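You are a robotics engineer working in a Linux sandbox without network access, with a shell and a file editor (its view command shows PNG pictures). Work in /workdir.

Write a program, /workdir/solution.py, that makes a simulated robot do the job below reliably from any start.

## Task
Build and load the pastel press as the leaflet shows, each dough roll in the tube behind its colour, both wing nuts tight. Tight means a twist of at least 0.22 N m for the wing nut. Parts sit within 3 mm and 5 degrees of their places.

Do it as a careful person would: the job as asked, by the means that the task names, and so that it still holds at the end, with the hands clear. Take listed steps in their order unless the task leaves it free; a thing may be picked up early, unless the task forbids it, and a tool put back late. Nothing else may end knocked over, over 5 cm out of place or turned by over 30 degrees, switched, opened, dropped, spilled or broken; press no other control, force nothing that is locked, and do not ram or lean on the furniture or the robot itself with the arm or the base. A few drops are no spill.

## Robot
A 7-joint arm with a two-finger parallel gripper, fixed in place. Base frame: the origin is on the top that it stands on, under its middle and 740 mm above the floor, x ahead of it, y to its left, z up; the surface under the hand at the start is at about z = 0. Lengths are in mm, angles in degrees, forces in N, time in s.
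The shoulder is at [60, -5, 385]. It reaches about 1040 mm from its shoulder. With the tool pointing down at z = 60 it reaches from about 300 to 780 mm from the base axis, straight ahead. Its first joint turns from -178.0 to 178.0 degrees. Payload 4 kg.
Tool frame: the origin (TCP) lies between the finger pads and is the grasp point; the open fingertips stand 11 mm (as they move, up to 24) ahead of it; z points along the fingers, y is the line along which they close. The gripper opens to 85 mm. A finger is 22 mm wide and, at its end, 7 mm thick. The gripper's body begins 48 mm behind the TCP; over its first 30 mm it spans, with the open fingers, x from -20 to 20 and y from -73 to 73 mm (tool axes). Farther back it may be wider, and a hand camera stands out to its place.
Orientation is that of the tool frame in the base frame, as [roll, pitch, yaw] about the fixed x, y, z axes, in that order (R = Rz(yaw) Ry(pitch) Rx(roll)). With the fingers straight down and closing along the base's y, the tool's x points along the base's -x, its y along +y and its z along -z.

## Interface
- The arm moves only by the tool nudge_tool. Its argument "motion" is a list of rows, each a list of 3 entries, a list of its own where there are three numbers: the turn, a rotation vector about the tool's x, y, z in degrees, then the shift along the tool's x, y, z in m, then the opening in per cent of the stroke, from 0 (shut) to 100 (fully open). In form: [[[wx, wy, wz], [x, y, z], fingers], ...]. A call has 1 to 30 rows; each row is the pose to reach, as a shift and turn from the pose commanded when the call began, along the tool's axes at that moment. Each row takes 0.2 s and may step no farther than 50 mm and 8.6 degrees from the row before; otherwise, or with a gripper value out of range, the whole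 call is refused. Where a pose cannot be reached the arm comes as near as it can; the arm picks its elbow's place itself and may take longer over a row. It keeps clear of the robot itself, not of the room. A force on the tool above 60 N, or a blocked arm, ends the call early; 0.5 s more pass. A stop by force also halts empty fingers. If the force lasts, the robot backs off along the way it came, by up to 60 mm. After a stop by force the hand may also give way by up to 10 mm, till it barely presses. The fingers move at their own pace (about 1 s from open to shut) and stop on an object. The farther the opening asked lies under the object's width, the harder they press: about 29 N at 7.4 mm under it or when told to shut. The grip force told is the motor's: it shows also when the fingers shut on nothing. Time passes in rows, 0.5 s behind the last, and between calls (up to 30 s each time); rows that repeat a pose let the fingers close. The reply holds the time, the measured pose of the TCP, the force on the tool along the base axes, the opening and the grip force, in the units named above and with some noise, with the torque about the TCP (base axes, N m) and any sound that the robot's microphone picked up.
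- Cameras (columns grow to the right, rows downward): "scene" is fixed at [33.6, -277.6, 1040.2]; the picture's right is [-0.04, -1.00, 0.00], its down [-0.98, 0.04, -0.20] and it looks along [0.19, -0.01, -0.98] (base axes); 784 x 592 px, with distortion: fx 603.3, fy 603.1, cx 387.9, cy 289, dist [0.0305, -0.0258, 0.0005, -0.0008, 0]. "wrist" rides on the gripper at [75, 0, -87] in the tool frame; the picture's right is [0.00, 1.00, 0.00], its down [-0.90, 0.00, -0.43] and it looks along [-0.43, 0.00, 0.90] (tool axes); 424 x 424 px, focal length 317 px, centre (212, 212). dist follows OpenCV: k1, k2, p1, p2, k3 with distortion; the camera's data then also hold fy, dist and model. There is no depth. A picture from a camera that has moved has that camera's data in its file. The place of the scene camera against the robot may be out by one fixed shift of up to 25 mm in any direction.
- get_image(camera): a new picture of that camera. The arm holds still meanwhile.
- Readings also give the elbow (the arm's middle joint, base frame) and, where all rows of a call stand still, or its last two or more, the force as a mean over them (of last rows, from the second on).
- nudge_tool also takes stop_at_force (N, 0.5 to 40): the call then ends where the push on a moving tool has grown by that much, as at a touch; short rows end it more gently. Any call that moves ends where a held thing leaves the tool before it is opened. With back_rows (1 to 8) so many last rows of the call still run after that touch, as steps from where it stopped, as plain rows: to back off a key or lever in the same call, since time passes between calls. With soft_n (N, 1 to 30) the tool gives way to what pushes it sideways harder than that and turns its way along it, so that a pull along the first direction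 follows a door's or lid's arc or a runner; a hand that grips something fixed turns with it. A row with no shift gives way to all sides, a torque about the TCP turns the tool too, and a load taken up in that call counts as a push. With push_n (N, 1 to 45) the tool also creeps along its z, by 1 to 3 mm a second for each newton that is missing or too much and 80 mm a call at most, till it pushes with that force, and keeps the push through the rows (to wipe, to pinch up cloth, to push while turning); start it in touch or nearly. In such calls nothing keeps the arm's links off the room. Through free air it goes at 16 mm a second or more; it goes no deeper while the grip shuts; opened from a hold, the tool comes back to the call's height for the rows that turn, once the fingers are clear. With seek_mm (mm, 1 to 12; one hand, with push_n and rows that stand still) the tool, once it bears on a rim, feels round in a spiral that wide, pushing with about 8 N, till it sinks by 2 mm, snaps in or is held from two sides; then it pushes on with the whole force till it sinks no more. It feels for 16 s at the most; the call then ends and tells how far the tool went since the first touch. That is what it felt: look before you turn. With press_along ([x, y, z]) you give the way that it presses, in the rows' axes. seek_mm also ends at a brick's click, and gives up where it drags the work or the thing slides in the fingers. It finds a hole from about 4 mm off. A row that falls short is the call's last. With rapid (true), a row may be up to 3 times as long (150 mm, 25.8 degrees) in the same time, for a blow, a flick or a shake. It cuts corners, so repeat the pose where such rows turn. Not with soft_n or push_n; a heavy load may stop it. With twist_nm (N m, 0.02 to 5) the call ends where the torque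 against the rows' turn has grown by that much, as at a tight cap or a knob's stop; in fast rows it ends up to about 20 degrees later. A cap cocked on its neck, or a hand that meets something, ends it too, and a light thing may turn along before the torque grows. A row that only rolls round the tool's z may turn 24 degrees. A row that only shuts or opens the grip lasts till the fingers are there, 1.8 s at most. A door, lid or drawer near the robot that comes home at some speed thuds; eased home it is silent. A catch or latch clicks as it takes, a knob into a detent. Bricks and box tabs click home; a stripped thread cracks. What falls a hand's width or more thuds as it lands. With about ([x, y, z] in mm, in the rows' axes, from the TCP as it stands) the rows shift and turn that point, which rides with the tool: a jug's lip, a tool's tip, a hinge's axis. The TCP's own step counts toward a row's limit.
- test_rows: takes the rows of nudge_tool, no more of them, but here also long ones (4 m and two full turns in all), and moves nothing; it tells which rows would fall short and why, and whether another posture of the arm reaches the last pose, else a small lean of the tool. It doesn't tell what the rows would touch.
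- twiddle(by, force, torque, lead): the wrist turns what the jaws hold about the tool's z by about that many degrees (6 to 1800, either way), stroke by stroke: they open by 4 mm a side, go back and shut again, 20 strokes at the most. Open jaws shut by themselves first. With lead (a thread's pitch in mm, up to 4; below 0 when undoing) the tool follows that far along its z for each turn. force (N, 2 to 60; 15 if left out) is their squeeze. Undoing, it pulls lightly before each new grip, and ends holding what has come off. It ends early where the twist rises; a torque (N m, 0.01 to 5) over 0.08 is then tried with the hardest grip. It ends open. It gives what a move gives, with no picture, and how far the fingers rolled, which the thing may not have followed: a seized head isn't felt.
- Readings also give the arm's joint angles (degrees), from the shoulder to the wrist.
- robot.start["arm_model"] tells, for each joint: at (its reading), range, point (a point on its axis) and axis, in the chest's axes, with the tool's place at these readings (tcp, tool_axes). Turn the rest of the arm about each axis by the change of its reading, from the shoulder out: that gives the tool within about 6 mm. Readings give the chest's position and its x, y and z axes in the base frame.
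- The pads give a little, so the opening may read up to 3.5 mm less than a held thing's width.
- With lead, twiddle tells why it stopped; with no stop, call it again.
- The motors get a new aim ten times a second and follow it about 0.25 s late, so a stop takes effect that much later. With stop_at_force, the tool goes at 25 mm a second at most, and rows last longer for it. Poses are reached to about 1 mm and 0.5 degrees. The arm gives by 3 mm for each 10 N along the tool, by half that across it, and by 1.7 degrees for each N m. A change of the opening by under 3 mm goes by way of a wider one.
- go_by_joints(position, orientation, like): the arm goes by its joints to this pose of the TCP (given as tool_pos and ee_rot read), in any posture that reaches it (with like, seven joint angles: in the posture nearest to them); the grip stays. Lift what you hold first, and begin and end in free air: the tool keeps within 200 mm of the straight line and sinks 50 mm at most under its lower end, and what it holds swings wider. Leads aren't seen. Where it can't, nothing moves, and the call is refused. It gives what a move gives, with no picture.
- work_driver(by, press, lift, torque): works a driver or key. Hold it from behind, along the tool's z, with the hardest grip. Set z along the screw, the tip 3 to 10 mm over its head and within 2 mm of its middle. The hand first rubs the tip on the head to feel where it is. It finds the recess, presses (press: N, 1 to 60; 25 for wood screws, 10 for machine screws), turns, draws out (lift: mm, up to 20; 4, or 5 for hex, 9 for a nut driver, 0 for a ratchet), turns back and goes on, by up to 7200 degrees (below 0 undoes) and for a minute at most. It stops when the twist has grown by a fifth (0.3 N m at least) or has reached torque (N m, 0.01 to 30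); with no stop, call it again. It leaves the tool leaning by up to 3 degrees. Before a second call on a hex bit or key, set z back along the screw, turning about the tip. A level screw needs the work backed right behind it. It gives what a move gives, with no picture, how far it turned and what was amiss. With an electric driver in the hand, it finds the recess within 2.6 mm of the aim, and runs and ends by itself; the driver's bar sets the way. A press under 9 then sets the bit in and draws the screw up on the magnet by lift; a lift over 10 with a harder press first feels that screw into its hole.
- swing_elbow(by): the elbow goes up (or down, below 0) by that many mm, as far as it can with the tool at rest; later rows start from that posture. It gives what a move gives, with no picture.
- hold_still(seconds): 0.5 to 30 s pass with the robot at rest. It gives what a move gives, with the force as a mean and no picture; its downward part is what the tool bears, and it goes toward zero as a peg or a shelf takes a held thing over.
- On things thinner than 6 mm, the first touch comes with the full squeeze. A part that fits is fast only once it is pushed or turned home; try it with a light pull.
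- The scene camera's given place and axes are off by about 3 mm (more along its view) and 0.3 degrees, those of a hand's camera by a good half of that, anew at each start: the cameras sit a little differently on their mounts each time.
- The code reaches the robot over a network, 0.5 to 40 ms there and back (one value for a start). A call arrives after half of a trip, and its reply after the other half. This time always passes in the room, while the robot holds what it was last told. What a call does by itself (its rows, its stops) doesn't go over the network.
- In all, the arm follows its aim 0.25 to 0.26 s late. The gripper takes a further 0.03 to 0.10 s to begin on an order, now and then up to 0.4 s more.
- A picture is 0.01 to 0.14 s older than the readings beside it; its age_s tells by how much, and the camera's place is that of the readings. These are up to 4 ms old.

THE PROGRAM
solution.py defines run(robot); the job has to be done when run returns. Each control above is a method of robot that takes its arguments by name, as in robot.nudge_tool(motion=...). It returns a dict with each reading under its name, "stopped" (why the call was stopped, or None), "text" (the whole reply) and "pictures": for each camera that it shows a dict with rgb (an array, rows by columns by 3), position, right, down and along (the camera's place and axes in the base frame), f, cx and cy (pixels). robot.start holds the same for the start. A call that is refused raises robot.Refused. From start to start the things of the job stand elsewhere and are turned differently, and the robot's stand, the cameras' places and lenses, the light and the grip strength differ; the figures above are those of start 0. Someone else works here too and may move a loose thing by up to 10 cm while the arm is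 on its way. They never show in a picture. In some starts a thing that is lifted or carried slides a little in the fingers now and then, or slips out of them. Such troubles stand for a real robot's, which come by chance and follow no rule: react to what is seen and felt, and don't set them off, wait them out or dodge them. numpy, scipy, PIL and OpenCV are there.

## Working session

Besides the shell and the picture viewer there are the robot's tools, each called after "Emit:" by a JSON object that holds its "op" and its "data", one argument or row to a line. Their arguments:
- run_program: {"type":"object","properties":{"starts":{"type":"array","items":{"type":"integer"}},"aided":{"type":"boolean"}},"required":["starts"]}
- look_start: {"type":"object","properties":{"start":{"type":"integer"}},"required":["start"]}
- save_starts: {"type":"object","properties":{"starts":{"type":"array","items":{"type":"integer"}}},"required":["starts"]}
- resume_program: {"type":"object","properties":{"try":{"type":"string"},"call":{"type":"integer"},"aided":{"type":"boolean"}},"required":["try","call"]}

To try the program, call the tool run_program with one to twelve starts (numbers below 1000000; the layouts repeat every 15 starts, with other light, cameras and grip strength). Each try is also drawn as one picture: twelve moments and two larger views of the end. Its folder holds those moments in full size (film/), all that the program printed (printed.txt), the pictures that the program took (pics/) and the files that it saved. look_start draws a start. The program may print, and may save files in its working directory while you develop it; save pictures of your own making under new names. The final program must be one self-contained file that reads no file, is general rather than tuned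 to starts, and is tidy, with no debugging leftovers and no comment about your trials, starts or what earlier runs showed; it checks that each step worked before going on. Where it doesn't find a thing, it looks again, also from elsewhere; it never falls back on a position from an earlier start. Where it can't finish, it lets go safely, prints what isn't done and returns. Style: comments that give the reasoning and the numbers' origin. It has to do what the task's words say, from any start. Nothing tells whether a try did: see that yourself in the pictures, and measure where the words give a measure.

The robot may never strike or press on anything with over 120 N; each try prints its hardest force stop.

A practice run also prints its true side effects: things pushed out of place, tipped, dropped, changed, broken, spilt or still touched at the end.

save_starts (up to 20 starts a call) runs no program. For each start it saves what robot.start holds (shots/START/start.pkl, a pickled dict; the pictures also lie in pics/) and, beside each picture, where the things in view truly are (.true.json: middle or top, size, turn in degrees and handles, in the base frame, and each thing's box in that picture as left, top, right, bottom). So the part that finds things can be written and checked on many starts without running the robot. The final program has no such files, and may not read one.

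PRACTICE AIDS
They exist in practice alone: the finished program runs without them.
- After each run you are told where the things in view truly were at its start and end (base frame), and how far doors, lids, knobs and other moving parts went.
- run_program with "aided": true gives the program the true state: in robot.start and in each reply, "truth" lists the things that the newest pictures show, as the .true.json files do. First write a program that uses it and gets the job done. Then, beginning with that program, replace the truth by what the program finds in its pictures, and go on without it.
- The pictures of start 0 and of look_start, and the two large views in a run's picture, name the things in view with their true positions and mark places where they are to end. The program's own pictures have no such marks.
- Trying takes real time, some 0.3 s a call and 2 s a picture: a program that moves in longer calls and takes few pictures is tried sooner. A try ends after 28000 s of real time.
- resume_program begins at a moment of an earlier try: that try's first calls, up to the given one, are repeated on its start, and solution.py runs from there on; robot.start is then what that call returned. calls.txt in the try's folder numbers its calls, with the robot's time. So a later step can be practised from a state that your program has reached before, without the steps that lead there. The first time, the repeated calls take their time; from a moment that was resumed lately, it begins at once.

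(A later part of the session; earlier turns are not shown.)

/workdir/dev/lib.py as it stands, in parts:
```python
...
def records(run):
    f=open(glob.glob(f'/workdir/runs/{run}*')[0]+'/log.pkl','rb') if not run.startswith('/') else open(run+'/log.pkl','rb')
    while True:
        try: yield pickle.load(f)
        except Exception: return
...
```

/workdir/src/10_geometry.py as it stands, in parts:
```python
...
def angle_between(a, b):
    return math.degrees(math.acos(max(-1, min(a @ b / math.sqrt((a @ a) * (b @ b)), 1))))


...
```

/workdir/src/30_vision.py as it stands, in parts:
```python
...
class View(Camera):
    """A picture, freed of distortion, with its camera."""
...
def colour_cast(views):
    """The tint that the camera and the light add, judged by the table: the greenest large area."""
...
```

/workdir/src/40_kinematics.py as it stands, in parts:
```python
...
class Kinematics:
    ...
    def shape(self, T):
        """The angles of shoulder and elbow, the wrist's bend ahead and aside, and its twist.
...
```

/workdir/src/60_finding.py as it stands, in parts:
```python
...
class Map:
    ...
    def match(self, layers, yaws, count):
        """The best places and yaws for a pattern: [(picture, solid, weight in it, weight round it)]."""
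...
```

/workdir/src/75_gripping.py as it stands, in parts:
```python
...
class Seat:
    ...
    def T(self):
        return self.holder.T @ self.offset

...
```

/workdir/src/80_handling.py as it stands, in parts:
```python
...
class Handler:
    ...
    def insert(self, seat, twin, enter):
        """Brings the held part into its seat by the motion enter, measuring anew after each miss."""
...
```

Emit:
{"op": "run_program", "data": {
  "starts": [1,2,3,4,5,6,7,8,9,10,11,13],
  "aided": true
}}

```text
start 1: the program ran to its end; ended at 1754 s after 826 calls; force stops 0; side effects: none; picture: runs/015_start1/film.png
truly, at the start (base frame, mm): pastel press base middle [401.0, -94.0, 78.0], turned -45.0 degrees; plaster slab middle [222.0, -58.0, 14.0], turned -138.0 degrees; mould block middle [252.0, 118.0, 19.0], turned -45.0 degrees; pressure bar middle [332.0, 134.0, 16.0], turned 128.0 degrees; mould tube middle [585.0, -161.0, 36.0], turned -45.0 degrees; yellow dough roll middle [576.0, -316.0, 27.0], turned -45.0 degrees; ram middle [347.0, -300.0, 20.0], turned -70.0 degrees; mould tube middle [622.0, -197.0, 36.0], turned -45.0 degrees; blue dough roll middle [503.0, -243.0, 27.0], turned -45.0 degrees; ram middle [523.0, -383.0, 20.0], turned -57.0 degrees; mould tube middle [658.0, -234.0, 36.0], turned -45.0 degrees; brown dough roll middle [613.0, -353.0, 27.0], turned -45.0 degrees; ram middle [295.0, -175.0, 20.0], turned -168.0 degrees; mould tube middle [695.0, -271.0, 36.0], turned -45.0 degrees; white dough roll middle [540.0, -279.0, 27.0], turned -45.0 degrees; ram middle [513.0, -173.0, 28.0], turned 31.0 degrees
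truly, at the end (base frame, mm): pastel press base middle [401.0, -94.0, 78.0], turned -45.0 degrees; plaster slab middle [401.0, -95.0, 34.0], turned 135.0 degrees; mould block middle [401.0, -94.0, 53.0], turned 135.0 degrees; pressure bar middle [332.0, 134.0, 16.0], turned 128.0 degrees; mould tube middle [362.0, -56.0, 69.0], turned -135.0 degrees; ram middle [347.0, -300.0, 20.0], turned -70.0 degrees; mould tube middle [389.0, -82.0, 69.0], turned 150.0 degrees; ram middle [523.0, -383.0, 20.0], turned -57.0 degrees; mould tube middle [414.0, -107.0, 69.0], turned -45.0 degrees; brown dough roll middle [413.0, -107.0, 61.0], turned 32.0 degrees; ram middle [295.0, -175.0, 20.0], turned -168.0 degrees; mould tube middle [439.0, -132.0, 69.0], turned 120.0 degrees; white dough roll middle [439.0, -132.0, 61.0], turned -20.0 degrees; ram middle [513.0, -173.0, 28.0], turned 31.0 degrees; wing nut middle [443.0, 19.0, 20.0], turned -65.0 degrees; wing nut middle [514.0, -52.0, 20.0], turned -25.0 degrees
the slab can't be gripped where it is
no slab is to be found
no slab is to be found
the slab isn't where it was
the arm can't get there
there is no free way
the slab isn't where it was
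the block doesn't lie right in the fingers
there is no free way
the white roll doesn't sit in its place
the brown roll doesn't go in
the white roll can't be gripped where it is
the white roll can't be gripped where it is
the white roll can't be gripped where it is
the white roll can't be gripped where it is
the white roll can't be gripped where it is
the white roll can't be gripped where it is
the white roll can't be gripped where it is
the white roll can't be gripped where it is
Not done: white roll, ram, ram, ram, ram, bar, wing nut, wing nut, tightening the wing nuts.

start 2: the program ran to its end; ended at 1091 s after 514 calls; force stops 0; side effects: none; picture: runs/015_start2/film.png
truly, at the start (base frame, mm): pastel press base middle [401.0, -94.0, 78.0], turned -45.0 degrees; plaster slab middle [199.0, 58.0, 16.0], turned -45.0 degrees; mould block middle [252.0, 118.0, 19.0], turned -45.0 degrees; pressure bar middle [279.0, 232.0, 16.0], turned 132.0 degrees; mould tube middle [585.0, -161.0, 36.0], turned -45.0 degrees; yellow dough roll middle [576.0, -316.0, 27.0], turned -45.0 degrees; ram middle [299.0, -259.0, 20.0], turned 112.0 degrees; mould tube middle [622.0, -197.0, 36.0], turned -45.0 degrees; blue dough roll middle [503.0, -243.0, 27.0], turned -45.0 degrees; ram middle [504.0, -42.0, 28.0], turned -77.0 degrees; mould tube middle [658.0, -234.0, 36.0], turned -45.0 degrees; brown dough roll middle [613.0, -353.0, 27.0], turned -45.0 degrees; ram middle [266.0, -186.0, 20.0], turned 82.0 degrees; mould tube middle [695.0, -271.0, 36.0], turned -45.0 degrees; white dough roll middle [540.0, -279.0, 27.0], turned -45.0 degrees; ram middle [555.0, -136.0, 28.0], turned -150.0 degrees
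truly, at the end (base frame, mm): pastel press base middle [401.0, -94.0, 78.0], turned -45.0 degrees; plaster slab middle [401.0, -93.0, 34.0], turned 135.0 degrees; mould block middle [401.0, -93.0, 53.0], turned -45.0 degrees; pressure bar middle [279.0, 232.0, 16.0], turned 132.0 degrees; mould tube middle [363.0, -55.0, 69.0], turned 105.0 degrees; ram middle [299.0, -259.0, 20.0], turned 112.0 degrees; mould tube middle [389.0, -80.0, 69.0], turned -30.0 degrees; ram middle [504.0, -42.0, 28.0], turned -77.0 degrees; mould tube middle [415.0, -106.0, 69.0], turned -121.0 degrees; ram middle [266.0, -186.0, 20.0], turned 82.0 degrees; mould tube middle [440.0, -132.0, 69.0], turned -45.0 degrees; white dough roll middle [440.0, -132.0, 61.0], turned -166.0 degrees; ram middle [555.0, -136.0, 28.0], turned -150.0 degrees; wing nut middle [408.0, 42.0, 20.0], turned 31.0 degrees; wing nut middle [540.0, -87.0, 20.0], turned 21.0 degrees; press board middle [433.0, -62.0, 9.0], turned -45.0 degrees
the tube slipped out of the fingers
the white roll doesn't lie right in the fingers
the white roll doesn't sit in its place
the white roll can't be gripped where it is
the white roll can't be gripped where it is
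the white roll can't be gripped where it is
the white roll can't be gripped where it is
the white roll can't be gripped where it is
the white roll can't be gripped where it is
the white roll can't be gripped where it is
the white roll can't be gripped where it is
Not done: white roll, ram, ram, ram, ram, bar, wing nut, wing nut, tightening the wing nuts.

start 3: the program ran to its end; ended at 1087 s after 507 calls; force stops 0; side effects: none; picture: runs/015_start3/film.png
truly, at the start (base frame, mm): pastel press base middle [512.0, 49.0, 70.0], turned -16.0 degrees; plaster slab middle [277.0, 125.0, 14.0], turned -120.0 degrees; mould block middle [95.0, 262.0, 19.0], turned 0.0 degrees; pressure bar middle [100.0, 332.0, 16.0], turned 0.0 degrees; mould tube middle [527.0, 300.0, 36.0], turned 0.0 degrees; yellow dough roll middle [631.0, 184.0, 27.0], turned 0.0 degrees; ram middle [696.0, 50.0, 20.0], turned 88.0 degrees; mould tube middle [579.0, 300.0, 36.0], turned 0.0 degrees; blue dough roll middle [527.0, 184.0, 27.0], turned 0.0 degrees; ram middle [600.0, 362.0, 28.0], turned 136.0 degrees; mould tube middle [631.0, 300.0, 36.0], turned 0.0 degrees; brown dough roll middle [683.0, 184.0, 27.0], turned 0.0 degrees; ram middle [453.0, 229.0, 28.0], turned -156.0 degrees; mould tube middle [683.0, 300.0, 36.0], turned 0.0 degrees; white dough roll middle [579.0, 184.0, 27.0], turned 0.0 degrees; ram middle [750.0, 288.0, 20.0], turned -2.0 degrees
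truly, at the end (base frame, mm): pastel press base middle [512.0, 49.0, 70.0], turned -16.0 degrees; plaster slab middle [513.0, 50.0, 26.0], turned -16.0 degrees; mould block middle [513.0, 50.0, 45.0], turned -16.0 degrees; pressure bar middle [100.0, 332.0, 16.0], turned 0.0 degrees; mould tube middle [462.0, 65.0, 62.0], turned 29.0 degrees; yellow dough roll middle [463.0, 66.0, 53.0], turned 33.0 degrees; ram middle [696.0, 50.0, 20.0], turned 88.0 degrees; mould tube middle [497.0, 55.0, 62.0], turned 59.0 degrees; blue dough roll middle [498.0, 55.0, 53.0], turned 68.0 degrees; ram middle [600.0, 362.0, 28.0], turned 136.0 degrees; mould tube middle [531.0, 44.0, 62.0], turned 89.0 degrees; brown dough roll middle [531.0, 44.0, 53.0], turned 41.0 degrees; ram middle [453.0, 229.0, 28.0], turned -156.0 degrees; mould tube middle [565.0, 34.0, 62.0], turned 14.0 degrees; white dough roll middle [565.0, 35.0, 53.0], turned 71.0 degrees; ram middle [750.0, 288.0, 20.0], turned -2.0 degrees
the white roll doesn't lie right in the fingers
the white roll doesn't lie right in the fingers
the white roll doesn't sit in its place
the white roll can't be gripped where it is
the white roll can't be gripped where it is
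the white roll can't be gripped where it is
there is no free way
the white roll can't be gripped where it is
the white roll can't be gripped where it is
there is no free way
Not done: white roll, ram, ram, ram, ram, bar, wing nut, wing nut, tightening the wing nuts.

start 4: the program ran to its end; ended at 1922 s after 895 calls; force stops 0; side effects: none; picture: runs/015_start4/film.png
truly, at the start (base frame, mm): pastel press base middle [181.0, -276.0, 77.0], turned -177.0 degrees; plaster slab middle [200.0, -92.0, 16.0], turned -91.0 degrees; mould block middle [280.0, -88.0, 19.0], turned -91.0 degrees; pressure bar middle [376.0, -14.0, 16.0], turned -87.0 degrees; mould tube middle [314.0, -520.0, 36.0], turned -91.0 degrees; yellow dough roll middle [197.0, -623.0, 27.0], turned -91.0 degrees; ram middle [325.0, -293.0, 28.0], turned 28.0 degrees; mould tube middle [313.0, -572.0, 36.0], turned -91.0 degrees; blue dough roll middle [198.0, -519.0, 27.0], turned -91.0 degrees; ram middle [117.0, -409.0, 20.0], turned 8.0 degrees; mould tube middle [313.0, -624.0, 36.0], turned -91.0 degrees; brown dough roll middle [196.0, -675.0, 27.0], turned -91.0 degrees; ram middle [40.0, -707.0, 20.0], turned -119.0 degrees; mould tube middle [312.0, -676.0, 36.0], turned -91.0 degrees; white dough roll middle [197.0, -571.0, 27.0], turned -91.0 degrees; ram middle [340.0, -462.0, 28.0], turned -138.0 degrees
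truly, at the end (base frame, mm): pastel press base middle [182.0, -274.0, 77.0], turned -177.0 degrees; plaster slab middle [182.0, -275.0, 32.0], turned -177.0 degrees; mould block middle [182.0, -273.0, 51.0], turned 3.0 degrees; pressure bar middle [181.0, -274.0, 132.0], turned -177.0 degrees; mould tube middle [235.0, -271.0, 69.0], turned 93.0 degrees; ram middle [163.0, -274.0, 98.0], turned 91.0 degrees; mould tube middle [199.0, -272.0, 68.0], turned -87.0 degrees; mould tube middle [164.0, -275.0, 67.0], turned -163.0 degrees; ram middle [128.0, -276.0, 97.0], turned -40.0 degrees; mould tube middle [129.0, -276.0, 67.0], turned 108.0 degrees; ram middle [199.0, -272.0, 99.0], turned -150.0 degrees; wing nut middle [272.0, -270.0, 146.0], turned 44.0 degrees; wing nut middle [273.0, -271.0, 164.0], turned 159.0 degrees; press board middle [278.0, -343.0, 9.0], turned -91.0 degrees; press leaflet middle [534.0, -400.0, 133.0], turned -97.0 degrees
the wing nut slipped out of the fingers
the wing nut doesn't go in
the wing nut doesn't go in
the wing nut doesn't go in
there is no place to set the wing nut down
there is no place to set the wing nut down
there is no place to set the wing nut down
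there is no place to set the wing nut down
Not done: wing nut, wing nut, tightening the wing nuts.

start 5: the program ran to its end; ended at 1737 s after 853 calls; force stops 0; side effects: none; picture: runs/015_start5/film.png
truly, at the start (base frame, mm): pastel press base middle [331.0, -204.0, 74.0], turned -14.0 degrees; plaster slab middle [199.0, 58.0, 16.0], turned -45.0 degrees; mould block middle [252.0, 118.0, 19.0], turned -45.0 degrees; pressure bar middle [303.0, 197.0, 16.0], turned -29.0 degrees; mould tube middle [585.0, -161.0, 36.0], turned -45.0 degrees; yellow dough roll middle [576.0, -316.0, 27.0], turned -45.0 degrees; ram middle [526.0, -444.0, 20.0], turned -52.0 degrees; mould tube middle [622.0, -197.0, 36.0], turned -45.0 degrees; blue dough roll middle [503.0, -243.0, 27.0], turned -45.0 degrees; ram middle [564.0, -400.0, 20.0], turned -139.0 degrees; mould tube middle [658.0, -234.0, 36.0], turned -45.0 degrees; brown dough roll middle [613.0, -353.0, 27.0], turned -45.0 degrees; ram middle [651.0, -129.0, 28.0], turned -46.0 degrees; mould tube middle [695.0, -271.0, 36.0], turned -45.0 degrees; white dough roll middle [540.0, -279.0, 27.0], turned -45.0 degrees; ram middle [773.0, -155.0, 20.0], turned -99.0 degrees
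truly, at the end (base frame, mm): pastel press base middle [328.0, -201.0, 74.0], turned -17.0 degrees; plaster slab middle [329.0, -200.0, 30.0], turned -17.0 degrees; mould block middle [328.0, -200.0, 49.0], turned -16.0 degrees; pressure bar middle [325.0, -202.0, 124.0], turned -17.0 degrees; mould tube middle [344.0, -205.0, 66.0], turned -76.0 degrees; ram middle [309.0, -197.0, 95.0], turned -146.0 degrees; mould tube middle [310.0, -196.0, 65.0], turned -92.0 degrees; ram middle [275.0, -186.0, 94.0], turned -157.0 degrees; mould tube middle [276.0, -186.0, 64.0], turned -31.0 degrees; ram middle [342.0, -205.0, 97.0], turned -79.0 degrees; mould tube middle [378.0, -216.0, 67.0], turned -59.0 degrees; ram middle [376.0, -216.0, 98.0], turned -81.0 degrees; wing nut middle [237.0, -175.0, 141.0], turned -101.0 degrees; wing nut middle [413.0, -228.0, 147.0], turned 43.0 degrees; press board middle [433.0, -62.0, 9.0], turned -45.0 degrees; press leaflet middle [689.0, 65.0, 133.0], turned -41.0 degrees
the white roll doesn't lie right in the fingers
the white roll doesn't lie right in the fingers
the fingers didn't close on the ram
the wing nut slipped out of the fingers
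the arm can't get there
there is no free way
the wing nut slipped out of the fingers
The press is built and loaded, both wing nuts tight.

start 6: the program ran to its end; ended at 1134 s after 534 calls; force stops 0; side effects: none; picture: runs/015_start6/film.png
truly, at the start (base frame, mm): pastel press base middle [354.0, 154.0, 76.0], turned -77.0 degrees; plaster slab middle [197.0, 134.0, 15.0], turned -91.0 degrees; mould block middle [95.0, 262.0, 19.0], turned 0.0 degrees; pressure bar middle [100.0, 332.0, 16.0], turned 0.0 degrees; mould tube middle [527.0, 300.0, 36.0], turned 0.0 degrees; yellow dough roll middle [631.0, 184.0, 27.0], turned 0.0 degrees; ram middle [236.0, 356.0, 28.0], turned 81.0 degrees; mould tube middle [579.0, 300.0, 36.0], turned 0.0 degrees; blue dough roll middle [527.0, 184.0, 27.0], turned 0.0 degrees; ram middle [628.0, 127.0, 20.0], turned 33.0 degrees; mould tube middle [631.0, 300.0, 36.0], turned 0.0 degrees; brown dough roll middle [683.0, 184.0, 27.0], turned 0.0 degrees; ram middle [555.0, 124.0, 10.0], turned 8.0 degrees; mould tube middle [683.0, 300.0, 36.0], turned 0.0 degrees; white dough roll middle [579.0, 184.0, 27.0], turned 0.0 degrees; ram middle [722.0, 346.0, 28.0], turned -111.0 degrees
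truly, at the end (base frame, mm): pastel press base middle [354.0, 154.0, 76.0], turned -77.0 degrees; plaster slab middle [355.0, 155.0, 32.0], turned 103.0 degrees; mould block middle [355.0, 154.0, 51.0], turned 103.0 degrees; pressure bar middle [100.0, 332.0, 16.0], turned 0.0 degrees; mould tube middle [351.0, 172.0, 68.0], turned -77.0 degrees; yellow dough roll middle [343.0, 207.0, 60.0], turned -90.0 degrees; ram middle [236.0, 356.0, 28.0], turned 81.0 degrees; mould tube middle [343.0, 206.0, 69.0], turned -77.0 degrees; blue dough roll middle [352.0, 172.0, 60.0], turned -85.0 degrees; ram middle [628.0, 127.0, 20.0], turned 33.0 degrees; mould tube middle [359.0, 136.0, 67.0], turned -2.0 degrees; brown dough roll middle [359.0, 137.0, 59.0], turned -146.0 degrees; ram middle [555.0, 124.0, 10.0], turned 8.0 degrees; mould tube middle [367.0, 102.0, 66.0], turned 28.0 degrees; white dough roll middle [368.0, 102.0, 58.0], turned -81.0 degrees; ram middle [722.0, 346.0, 28.0], turned -111.0 degrees
the slab isn't where it was
the white roll doesn't sit in its place
the yellow roll doesn't go in
the white roll can't be gripped where it is
the white roll can't be gripped where it is
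the white roll can't be gripped where it is
the white roll can't be gripped where it is
the white roll can't be gripped where it is
the white roll can't be gripped where it is
there is no free way
there is no free way
Not done: white roll, ram, ram, ram, ram, bar, wing nut, wing nut, tightening the wing nuts.

start 7: the program ran to its end; ended at 1055 s after 488 calls; force stops 0; side effects: none; picture: runs/015_start7/film.png
truly, at the start (base frame, mm): pastel press base middle [350.0, 217.0, 78.0], turned 0.0 degrees; plaster slab middle [312.0, 73.0, 8.0], turned -19.0 degrees; mould block middle [95.0, 262.0, 19.0], turned 0.0 degrees; pressure bar middle [100.0, 332.0, 16.0], turned 0.0 degrees; mould tube middle [527.0, 300.0, 36.0], turned 0.0 degrees; yellow dough roll middle [631.0, 184.0, 27.0], turned 0.0 degrees; ram middle [593.0, 443.0, 20.0], turned -24.0 degrees; mould tube middle [579.0, 300.0, 36.0], turned 0.0 degrees; blue dough roll middle [527.0, 184.0, 27.0], turned 0.0 degrees; ram middle [552.0, 391.0, 20.0], turned 67.0 degrees; mould tube middle [631.0, 300.0, 36.0], turned 0.0 degrees; brown dough roll middle [683.0, 184.0, 27.0], turned 0.0 degrees; ram middle [666.0, 113.0, 10.0], turned -2.0 degrees; mould tube middle [683.0, 300.0, 36.0], turned 0.0 degrees; white dough roll middle [579.0, 184.0, 27.0], turned 0.0 degrees; ram middle [786.0, 143.0, 20.0], turned -23.0 degrees
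truly, at the end (base frame, mm): pastel press base middle [350.0, 217.0, 78.0], turned 0.0 degrees; plaster slab middle [349.0, 217.0, 34.0], turned -180.0 degrees; mould block middle [349.0, 218.0, 53.0], turned 180.0 degrees; pressure bar middle [100.0, 332.0, 16.0], turned 0.0 degrees; mould tube middle [295.0, 218.0, 69.0], turned 0.0 degrees; yellow dough roll middle [296.0, 218.0, 61.0], turned 26.0 degrees; ram middle [593.0, 443.0, 20.0], turned -24.0 degrees; mould tube middle [332.0, 218.0, 69.0], turned 30.0 degrees; blue dough roll middle [332.0, 218.0, 61.0], turned -14.0 degrees; ram middle [552.0, 391.0, 20.0], turned 67.0 degrees; mould tube middle [367.0, 219.0, 69.0], turned 30.0 degrees; brown dough roll middle [366.0, 219.0, 61.0], turned -126.0 degrees; ram middle [666.0, 113.0, 10.0], turned -2.0 degrees; mould tube middle [403.0, 219.0, 69.0], turned 75.0 degrees; white dough roll middle [402.0, 219.0, 61.0], turned 115.0 degrees; ram middle [786.0, 143.0, 20.0], turned -23.0 degrees
the white roll doesn't lie right in the fingers
the white roll doesn't sit in its place
no white roll is to be found
there is no free way
the white roll can't be gripped where it is
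the white roll can't be gripped where it is
there is no free way
the white roll can't be gripped where it is
the white roll can't be gripped where it is
the white roll can't be gripped where it is
Not done: white roll, ram, ram, ram, ram, bar, wing nut, wing nut, tightening the wing nuts.

start 8: the program ran to its end; ended at 1102 s after 499 calls; force stops 0; side effects: none; picture: runs/015_start8/film.png
truly, at the start (base frame, mm): pastel press base middle [520.0, -91.0, 74.0], turned -77.0 degrees; plaster slab middle [700.0, -182.0, 16.0], turned 180.0 degrees; mould block middle [705.0, -262.0, 19.0], turned 180.0 degrees; pressure bar middle [700.0, -332.0, 16.0], turned 180.0 degrees; mould tube middle [273.0, -300.0, 36.0], turned 180.0 degrees; yellow dough roll middle [169.0, -184.0, 27.0], turned 180.0 degrees; ram middle [308.0, -261.0, 28.0], turned -15.0 degrees; mould tube middle [221.0, -300.0, 36.0], turned 180.0 degrees; blue dough roll middle [273.0, -184.0, 27.0], turned 180.0 degrees; ram middle [261.0, -391.0, 20.0], turned 42.0 degrees; mould tube middle [169.0, -300.0, 36.0], turned 180.0 degrees; brown dough roll middle [117.0, -184.0, 27.0], turned 180.0 degrees; ram middle [73.0, -249.0, 28.0], turned -130.0 degrees; mould tube middle [117.0, -300.0, 36.0], turned 180.0 degrees; white dough roll middle [221.0, -184.0, 27.0], turned 180.0 degrees; ram middle [309.0, -348.0, 28.0], turned 48.0 degrees
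truly, at the end (base frame, mm): pastel press base middle [520.0, -91.0, 74.0], turned -77.0 degrees; plaster slab middle [521.0, -93.0, 30.0], turned -77.0 degrees; mould block middle [522.0, -93.0, 49.0], turned 103.0 degrees; pressure bar middle [700.0, -332.0, 16.0], turned 180.0 degrees; mould tube middle [508.0, -39.0, 64.0], turned -75.0 degrees; yellow dough roll middle [509.0, -39.0, 55.0], turned 153.0 degrees; mould tube middle [517.0, -74.0, 65.0], turned -136.0 degrees; blue dough roll middle [517.0, -74.0, 57.0], turned -124.0 degrees; mould tube middle [525.0, -109.0, 67.0], turned -44.0 degrees; mould tube middle [535.0, -145.0, 68.0], turned -121.0 degrees; wing nut middle [532.0, -315.0, 20.0], turned -113.0 degrees; wing nut middle [372.0, -325.0, 20.0], turned 151.0 degrees; press board middle [450.0, -262.0, 9.0], turned 180.0 degrees
the tube doesn't lie right in the fingers
the white roll doesn't sit in its place
there is no free way
the white roll can't be gripped where it is
the white roll can't be gripped where it is
the white roll can't be gripped where it is
the white roll can't be gripped where it is
the white roll can't be gripped where it is
the white roll can't be gripped where it is
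the white roll can't be gripped where it is
the white roll can't be gripped where it is
Not done: white roll, ram, ram, ram, ram, bar, wing nut, wing nut, tightening the wing nuts.

start 9: the program ran to its end; ended at 896 s after 441 calls; force stops 0; side effects: none; picture: runs/015_start9/film.png
truly, at the start (base frame, mm): pastel press base middle [217.0, 450.0, 78.0], turned -90.0 degrees; plaster slab middle [182.0, 700.0, 16.0], turned -90.0 degrees; mould block middle [262.0, 705.0, 19.0], turned -90.0 degrees; pressure bar middle [332.0, 700.0, 16.0], turned -90.0 degrees; mould tube middle [300.0, 273.0, 36.0], turned -90.0 degrees; yellow dough roll middle [184.0, 169.0, 27.0], turned -90.0 degrees; ram middle [360.0, 252.0, 28.0], turned 84.0 degrees; mould tube middle [300.0, 221.0, 36.0], turned -90.0 degrees; blue dough roll middle [184.0, 273.0, 27.0], turned -90.0 degrees; ram middle [22.0, 405.0, 20.0], turned -129.0 degrees; mould tube middle [300.0, 169.0, 36.0], turned -90.0 degrees; brown dough roll middle [184.0, 117.0, 27.0], turned -90.0 degrees; ram middle [95.0, 525.0, 20.0], turned 166.0 degrees; mould tube middle [300.0, 117.0, 36.0], turned -90.0 degrees; white dough roll middle [184.0, 221.0, 27.0], turned -90.0 degrees; ram middle [342.0, 49.0, 10.0], turned -131.0 degrees
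truly, at the end (base frame, mm): pastel press base middle [217.0, 450.0, 78.0], turned -90.0 degrees; plaster slab middle [217.0, 449.0, 34.0], turned -90.0 degrees; mould block middle [217.0, 449.0, 53.0], turned -90.0 degrees; pressure bar middle [332.0, 700.0, 16.0], turned -90.0 degrees; mould tube middle [217.0, 468.0, 70.0], turned -59.0 degrees; yellow dough roll middle [184.0, 169.0, 27.0], turned -90.0 degrees; ram middle [360.0, 252.0, 28.0], turned 84.0 degrees; mould tube middle [217.0, 432.0, 70.0], turned -75.0 degrees; ram middle [22.0, 405.0, 20.0], turned -129.0 degrees; mould tube middle [217.0, 504.0, 70.0], turned -119.0 degrees; brown dough roll middle [184.0, 117.0, 27.0], turned -90.0 degrees; ram middle [95.0, 525.0, 20.0], turned 166.0 degrees; mould tube middle [216.0, 395.0, 70.0], turned 31.0 degrees; white dough roll middle [81.0, 451.0, 19.0], turned 139.0 degrees; ram middle [342.0, 49.0, 10.0], turned -131.0 degrees; wing nut middle [327.0, 500.0, 20.0], turned -110.0 degrees
the white roll doesn't lie right in the fingers
the white roll doesn't lie right in the fingers
the white roll doesn't lie right in the fingers
the white roll doesn't lie right in the fingers
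the white roll doesn't lie right in the fingers
the white roll doesn't lie right in the fingers
the white roll doesn't lie right in the fingers
the white roll doesn't lie right in the fingers
Not done: yellow roll, brown roll, white roll, ram, ram, ram, ram, bar, wing nut, wing nut, tightening the wing nuts.

start 10: the program ran to its end; ended at 1250 s after 608 calls; force stops 0; side effects: none; picture: runs/015_start10/film.png
truly, at the start (base frame, mm): pastel press base middle [367.0, 129.0, 75.0], turned -85.0 degrees; plaster slab middle [242.0, 162.0, 16.0], turned -83.0 degrees; mould block middle [89.0, 272.0, 19.0], turned -2.0 degrees; pressure bar middle [96.0, 341.0, 16.0], turned -2.0 degrees; mould tube middle [522.0, 294.0, 36.0], turned -2.0 degrees; yellow dough roll middle [622.0, 174.0, 27.0], turned -2.0 degrees; ram middle [239.0, 317.0, 28.0], turned 127.0 degrees; mould tube middle [574.0, 292.0, 36.0], turned -2.0 degrees; blue dough roll middle [518.0, 178.0, 27.0], turned -2.0 degrees; ram middle [501.0, 88.0, 20.0], turned 140.0 degrees; mould tube middle [626.0, 290.0, 36.0], turned -2.0 degrees; brown dough roll middle [674.0, 173.0, 27.0], turned -2.0 degrees; ram middle [468.0, 365.0, 28.0], turned -170.0 degrees; mould tube middle [678.0, 289.0, 36.0], turned -2.0 degrees; white dough roll middle [570.0, 176.0, 27.0], turned -2.0 degrees; ram middle [632.0, 12.0, 20.0], turned 103.0 degrees
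truly, at the end (base frame, mm): pastel press base middle [363.0, 125.0, 75.0], turned -88.0 degrees; plaster slab middle [363.0, 127.0, 31.0], turned -88.0 degrees; mould block middle [363.0, 125.0, 50.0], turned 92.0 degrees; pressure bar middle [363.0, 123.0, 125.0], turned -88.0 degrees; wing nut middle [366.0, 29.0, 148.0], turned -3.0 degrees; wing nut middle [360.0, 213.0, 157.0], turned -151.0 degrees; yellow painting shirt middle [-285.0, 72.0, 24.0]; blue painting shirt middle [-275.0, 321.0, 25.0]
the wing nut slipped out of the fingers
there is no free way
the wing nut slipped out of the fingers
the arm can't get there
there is no free way
there is no free way
there is no free way
there is no free way
Not done: wing nut, tightening the wing nuts.

start 11: the program ran to its end; ended at 1071 s after 484 calls; force stops 0; side effects: none; picture: runs/015_start11/film.png
truly, at the start (base frame, mm): pastel press base middle [164.0, -297.0, 77.0], turned -6.0 degrees; plaster slab middle [182.0, -100.0, 16.0], turned -90.0 degrees; mould block middle [262.0, -95.0, 19.0], turned -90.0 degrees; pressure bar middle [354.0, -5.0, 16.0], turned -95.0 degrees; mould tube middle [300.0, -527.0, 36.0], turned -90.0 degrees; yellow dough roll middle [184.0, -631.0, 27.0], turned -90.0 degrees; ram middle [108.0, -398.0, 20.0], turned -112.0 degrees; mould tube middle [300.0, -579.0, 36.0], turned -90.0 degrees; blue dough roll middle [184.0, -527.0, 27.0], turned -90.0 degrees; ram middle [371.0, -658.0, 28.0], turned 94.0 degrees; mould tube middle [300.0, -631.0, 36.0], turned -90.0 degrees; brown dough roll middle [184.0, -683.0, 27.0], turned -90.0 degrees; ram middle [20.0, -701.0, 20.0], turned 46.0 degrees; mould tube middle [300.0, -683.0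, 36.0], turned -90.0 degrees; white dough roll middle [184.0, -579.0, 27.0], turned -90.0 degrees; ram middle [134.0, -496.0, 20.0], turned -176.0 degrees
truly, at the end (base frame, mm): pastel press base middle [164.0, -297.0, 77.0], turned -6.0 degrees; plaster slab middle [165.0, -297.0, 32.0], turned 173.0 degrees; mould block middle [165.0, -296.0, 51.0], turned -6.0 degrees; pressure bar middle [354.0, -5.0, 16.0], turned -95.0 degrees; mould tube middle [146.0, -295.0, 67.0], turned -111.0 degrees; yellow dough roll middle [111.0, -290.0, 58.0], turned 144.0 degrees; ram middle [108.0, -398.0, 20.0], turned -112.0 degrees; mould tube middle [111.0, -291.0, 67.0], turned -157.0 degrees; ram middle [371.0, -658.0, 28.0], turned 94.0 degrees; mould tube middle [182.0, -299.0, 68.0], turned -126.0 degrees; ram middle [20.0, -701.0, 20.0], turned 46.0 degrees; mould tube middle [219.0, -301.0, 69.0], turned -64.0 degrees; white dough roll middle [219.0, -301.0, 60.0], turned -157.0 degrees; ram middle [134.0, -496.0, 20.0], turned -176.0 degrees; wing nut middle [326.0, -246.0, 20.0], turned 6.0 degrees; wing nut middle [328.0, -449.0, 20.0], turned -174.0 degrees
the white roll doesn't sit in its place
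the white roll can't be gripped where it is
the white roll can't be gripped where it is
no white roll is to be found
the white roll can't be gripped where it is
no white roll is to be found
the white roll can't be gripped where it is
the white roll can't be gripped where it is
the white roll can't be gripped where it is
Not done: white roll, ram, ram, ram, ram, bar, wing nut, wing nut, tightening the wing nuts.

start 13: the program ran to its end; ended at 1009 s after 470 calls; force stops 0; side effects: none; picture: runs/015_start13/film.png
truly, at the start (base frame, mm): pastel press base middle [144.0, -292.0, 76.0], turned 0.0 degrees; plaster slab middle [176.0, -89.0, 16.0], turned -89.0 degrees; mould block middle [256.0, -83.0, 19.0], turned -89.0 degrees; pressure bar middle [342.0, -68.0, 16.0], turned -77.0 degrees; mould tube middle [298.0, -514.0, 36.0], turned -89.0 degrees; yellow dough roll middle [183.0, -619.0, 27.0], turned -89.0 degrees; ram middle [326.0, -459.0, 28.0], turned -128.0 degrees; mould tube middle [298.0, -566.0, 36.0], turned -89.0 degrees; blue dough roll middle [182.0, -515.0, 27.0], turned -89.0 degrees; ram middle [336.0, -650.0, 28.0], turned -165.0 degrees; mould tube middle [299.0, -618.0, 36.0], turned -89.0 degrees; brown dough roll middle [183.0, -671.0, 27.0], turned -89.0 degrees; ram middle [198.0, -715.0, 28.0], turned -154.0 degrees; mould tube middle [299.0, -670.0, 36.0], turned -89.0 degrees; white dough roll middle [182.0, -567.0, 27.0], turned -89.0 degrees; ram middle [394.0, -498.0, 20.0], turned 169.0 degrees
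truly, at the end (base frame, mm): pastel press base middle [144.0, -291.0, 76.0], turned 0.0 degrees; plaster slab middle [146.0, -292.0, 32.0], turned 180.0 degrees; mould block middle [145.0, -290.0, 51.0], turned 0.0 degrees; pressure bar middle [342.0, -68.0, 16.0], turned -77.0 degrees; mould tube middle [164.0, -290.0, 68.0], turned -150.0 degrees; ram middle [326.0, -459.0, 28.0], turned -128.0 degrees; mould tube middle [91.0, -289.0, 66.0], turned -151.0 degrees; ram middle [336.0, -650.0, 28.0], turned -165.0 degrees; mould tube middle [128.0, -289.0, 67.0], turned -45.0 degrees; ram middle [198.0, -715.0, 28.0], turned -154.0 degrees; mould tube middle [199.0, -290.0, 69.0], turned -60.0 degrees; white dough roll middle [199.0, -290.0, 60.0], turned -124.0 degrees; ram middle [394.0, -498.0, 20.0], turned 169.0 degrees; wing nut middle [337.0, -234.0, 20.0], turned -158.0 degrees; wing nut middle [324.0, -387.0, 20.0], turned -69.0 degrees; press board middle [258.0, -338.0, 9.0], turned -89.0 degrees
the slab isn't where it was
the white roll doesn't sit in its place
no white roll is to be found
the white roll can't be gripped where it is
the white roll can't be gripped where it is
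the white roll can't be gripped where it is
the white roll can't be gripped where it is
the white roll can't be gripped where it is
the white roll can't be gripped where it is
the white roll can't be gripped where it is
Not done: white roll, ram, ram, ram, ram, bar, wing nut, wing nut, tightening the wing nuts.
```

```bash
cd /workdir; grep -h "check white" runs/015_*/notes.txt | cut -c1-60 | head -14; echo; for n in 9 3; do grep -B3 "TROUBLE the white roll doesn't lie" runs/015_start$n/notes.txt | cut -c1-170 | head -9; done; grep -h "END" runs/015_*/notes.txt | tr '\n' ';'; grep -h "check .* roll" runs/015_*/notes.txt | awk '{print $4,$6}' | sort | awk '{a[$1]=a[$1]" "$2} END{for(k in a) print k,a[k]}'
```

```text
478 t1028 check white roll 0.08496305 23
482 t1036 check white roll 0.053462718 23
487 t1049 check white roll 0.17539619 23
198 t441 check white roll 0.8501041 23
216 t501 check white roll 0.090395264 23
220 t507 check white roll 0.041662816 23
225 t517 check white roll 0.23436327 23
357 t801 check white roll 0.048508774 23
414 t922 check white roll 0.08928502 23
235 t527 check white roll 0.030243946 23
239 t534 check white roll 0.06292603 23
244 t543 check white roll 0.09849595 23
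326 t722 check white roll 0.013765533 23
309 t667 check white roll 0.05175585 23

204 t462 confirm white roll 0.59 T[-0.1  0.1  0.5] t0
209 t472 closed 14.50 [-0.12  0.1   0.01] [ 0.45 -0.68  0.11 -0.1  -0.    0.01]
210 t472 gripped 0.51 0.51 c-0.01 [ 0.19  0.1   0.    0.    0.   -0.  ] T[-0.4 -0.4  0.7] t1
212 t475 TROUBLE the white roll doesn't lie right in the fingers
--
237 t523 hover white roll 0.67 [ 1.38  0.1   0.07 -0.   -0.   -0.  ] T[ 0.9  0.1 -0. ] t0
241 t530 closed 14.40 [0.01 0.04 0.1 ] [-0.35  0.15  0.05 -0.37  0.1  -0.16]
242 t530 gripped 0.54 0.54 c0.06 [-0.02  0.15 -0.   -0.    0.    0.  ] T[ 1.2  0.3 -0. ] t1
244 t533 TROUBLE the white roll doesn't lie right in the fingers
171 t389 hover white roll 0.52 [-0.99 -0.19  0.7   0.   -0.    0.  ] T[-1.  -0.2  0.1] t0
175 t396 closed 14.40 [ 0.24 -0.04  0.21] [ 0.53  0.06 -0.36  0.1   0.   -0.05]
176 t396 gripped 0.59 0.59 c0.09 [-0.42  0.1  -0.   -0.   -0.   -0.  ] T[-1.2  0.   0.5] t0
178 t399 TROUBLE the white roll doesn't lie right in the fingers
--
226 t498 hover white roll 0.47 [ 0.02  0.63  0.31 -0.01 -0.01 -0.01] T[-0.2  1.   0.1] t0
230 t505 closed 14.30 [ 0.01 -0.04  0.25] [-0.83  0.12  0.49  0.    0.   -0.02]
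231 t505 gripped 0.56 0.56 c0.09 [ 0.63 -0.01  0.   -0.   -0.   -0.  ] T[ 0.   1.5 -0.1] t0
233 t508 TROUBLE the white roll doesn't lie right in the fingers
826 t1754 END real 2799 cpu 397;608 t1249 END real 2216 cpu 212;484 t1071 END real 1995 cpu 273;470 t1009 END real 1943 cpu 246;514 t1091 END real 1991 cpu 268;507 t1087 END real 1854 cpu 242;895 t1922 END real 3560 cpu 227;853 t1737 END real 3158 cpu 228;534 t1132 END real 2013 cpu 245;488 t1056 END real 1943 cpu 259;499 t1102 END real 2018 cpu 221;441 t896 END real 1630 cpu 189;brown  0.7792043 0.8643213 0.9005981 0.9109134 0.91187257 0.93705076 0.9439655 0.95066243 0.95486516 0.9583108 0.9583333
yellow  0.7372021 0.83968085 0.8752865 0.909185 0.91970986 0.94561535 0.9526959 0.958263 0.9583301 0.9583333 0.9583333
white  0.00015324005 0.0008250388 0.009457608 0.010338678 0.011960463 0.012962288 0.013765533 0.018999374 0.023222039 0.024224771 0.024443708 0.030243946 0.031028757 0.041662816 0.048328534 0.048508774 0.05175585 0.053462718 0.06292603 0.07129692 0.08496305 0.08928502 0.090395264 0.09849595 0.17539619 0.23436327 0.24979937 0.26903886 0.27597263 0.8501041 0.89415693 0.9583333 1.4136451e-05 1.9991587e-06 2.4582792e-07
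blue  0.80068374 0.84383875 0.8591011 0.9151483 0.9222953 0.94196576 0.9534194 0.9566687 0.95792574 0.95810527 0.95813227 0.9583333
```

```bash
cd /workdir && cat > dev/sheet.py <<'E'
# sheet.py out cols scale file[:x,y,size]...
import sys,cv2,glob,numpy as np
out,cols,sc=sys.argv[1],int(sys.argv[2]),float(sys.argv[3]); ims=[]
for a in sys.argv[4:]:
    p=a.split(':'); f=sorted(glob.glob(p[0]))[0]; im=cv2.imread(f)
    if len(p)>1:
        x,y,s=map(int,p[1].split(',')); im=im[max(y-s//2,0):y+s//2,max(x-s//2,0):x+s//2]
    im=cv2.resize(im,None,fx=sc,fy=sc,interpolation=cv2.INTER_AREA)
    cv2.putText(im,f.split('runs/')[-1][4:].replace('start',''),(3,14),0,0.45,(255,0,255)); ims.append(im)
h=max(i.shape[0] for i in ims);w=max(i.shape[1] for i in ims)
W=np.zeros((h*((len(ims)+cols-1)//cols),w*cols,3),'u1')
for k,i in enumerate(ims): W[k//cols*h:k//cols*h+i.shape[0],k%cols*w:k%cols*w+i.shape[1]]=i
cv2.imwrite(out,W)
E
python3 dev/sheet.py /tmp/a.png 3 0.8 runs/015_start9/s0210_hand.jpg:424,500,500 runs/015_start9/s0242_hand.jpg:424,500,500 runs/015_start3/s0176_hand.jpg:424,500,500 runs/015_start1/s0478_check.jpg:424,424,500 runs/015_start11/s0216_check.jpg:424,424,500 runs/015_start13/s0235_check.jpg:424,424,500
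```

```text
(no output)
```

View /tmp/a.png

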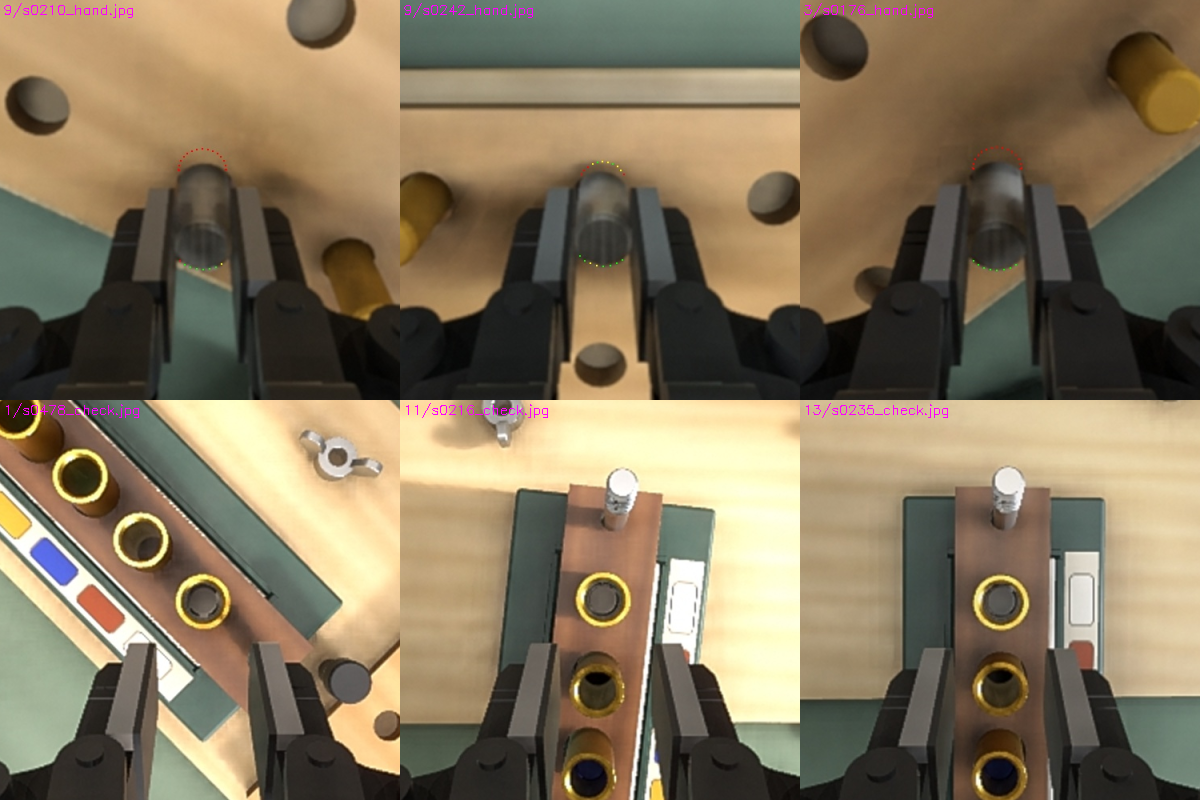

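```bash
cd /workdir && cat > dev/t1.py <<'E'
import sys; sys.path.insert(0,'/workdir/dev')
from lib import *
import re
for d in sorted(glob.glob('runs/015_*')):
    want={}
    for l in open(d+'/notes.txt'):
        m=re.match(r'(\d+) t\d+ check (tube|white roll)',l)
        if m: want[int(m[1])]=m[2]
    out={'tube':[],'white roll':[]}; first=[]
    for n,name,kw,r in records('/workdir/'+d):
        if name=='get_image' and 'wrist' in r['pictures']:
            if len(first)<6: first.append(View(r['pictures']['wrist'])); cast=colour_cast(first)
            if n in want:
                v=View(r['pictures']['wrist']); t=np.median((v.tone-cast)[207:217,207:217].reshape(-1,3),0)
                out[want[n]].append('%.2f/%.2f/%.2f@%.0f'%(*t,angle_between(v.T[:3,2],-Z)))
    print(d[-7:],'E',out['tube'][:3],'W',out['white roll'][:2])
E
python3 dev/t1.py
```

```text
_start1 E ['3.81/0.07/-0.06@0', '3.92/0.08/-0.06@0', '3.10/0.31/-1.13@36'] W ['4.46/0.03/-0.05@0', '4.44/0.27/-1.04@36']
start10 E ['4.18/0.07/-0.08@0', '3.15/0.35/-1.27@36', '4.17/0.05/-0.05@0'] W ['4.82/0.02/-0.02@0']
start11 E ['3.82/0.07/-0.06@0', '3.80/0.10/-0.05@0', '3.77/0.09/-0.07@0'] W ['4.60/0.03/-0.05@0', '4.54/0.27/-1.02@36']
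start13 E ['3.65/0.03/-0.04@0', '3.89/0.04/-0.03@0', '3.90/0.04/-0.04@0'] W ['4.54/0.01/-0.03@0', '4.28/0.33/-1.13@36']
_start2 E ['3.55/0.03/-0.02@0', '3.55/0.03/-0.02@0', '4.12/0.32/-0.29@36'] W ['4.56/0.01/-0.01@0', '3.78/0.36/-1.16@36']
_start3 E ['3.52/0.01/-0.05@0', '3.72/0.01/-0.03@0', '3.30/0.01/-0.03@0'] W ['4.23/-0.00/-0.01@0', '3.71/0.27/-1.13@36']
_start4 E ['4.20/0.05/-0.05@0', '3.15/0.43/-1.26@36', '4.13/0.06/-0.05@0'] W ['4.81/0.02/-0.02@0']
_start5 E ['3.69/0.09/-0.08@0', '3.93/0.07/-0.08@0', '3.29/0.37/-1.36@36'] W ['4.94/0.02/-0.05@0']
_start6 E ['3.84/0.05/-0.04@0', '3.26/0.37/-1.25@36', '3.65/0.06/-0.06@0'] W ['4.48/0.03/-0.03@0', '4.16/0.35/-1.23@36']
_start7 E ['4.02/0.05/-0.05@0', '3.90/0.07/-0.05@0', '3.94/0.05/-0.04@0'] W ['4.36/0.02/-0.03@0', '3.99/0.28/-1.09@36']
_start8 E ['3.81/0.02/-0.04@0', '3.79/0.04/-0.03@0', '3.88/0.11/-0.12@0'] W ['4.63/0.03/-0.04@0', '3.66/0.26/-1.13@36']
_start9 E ['3.99/0.06/-0.05@0', '3.21/0.39/-1.31@36', '3.98/0.07/-0.06@0'] W []
```

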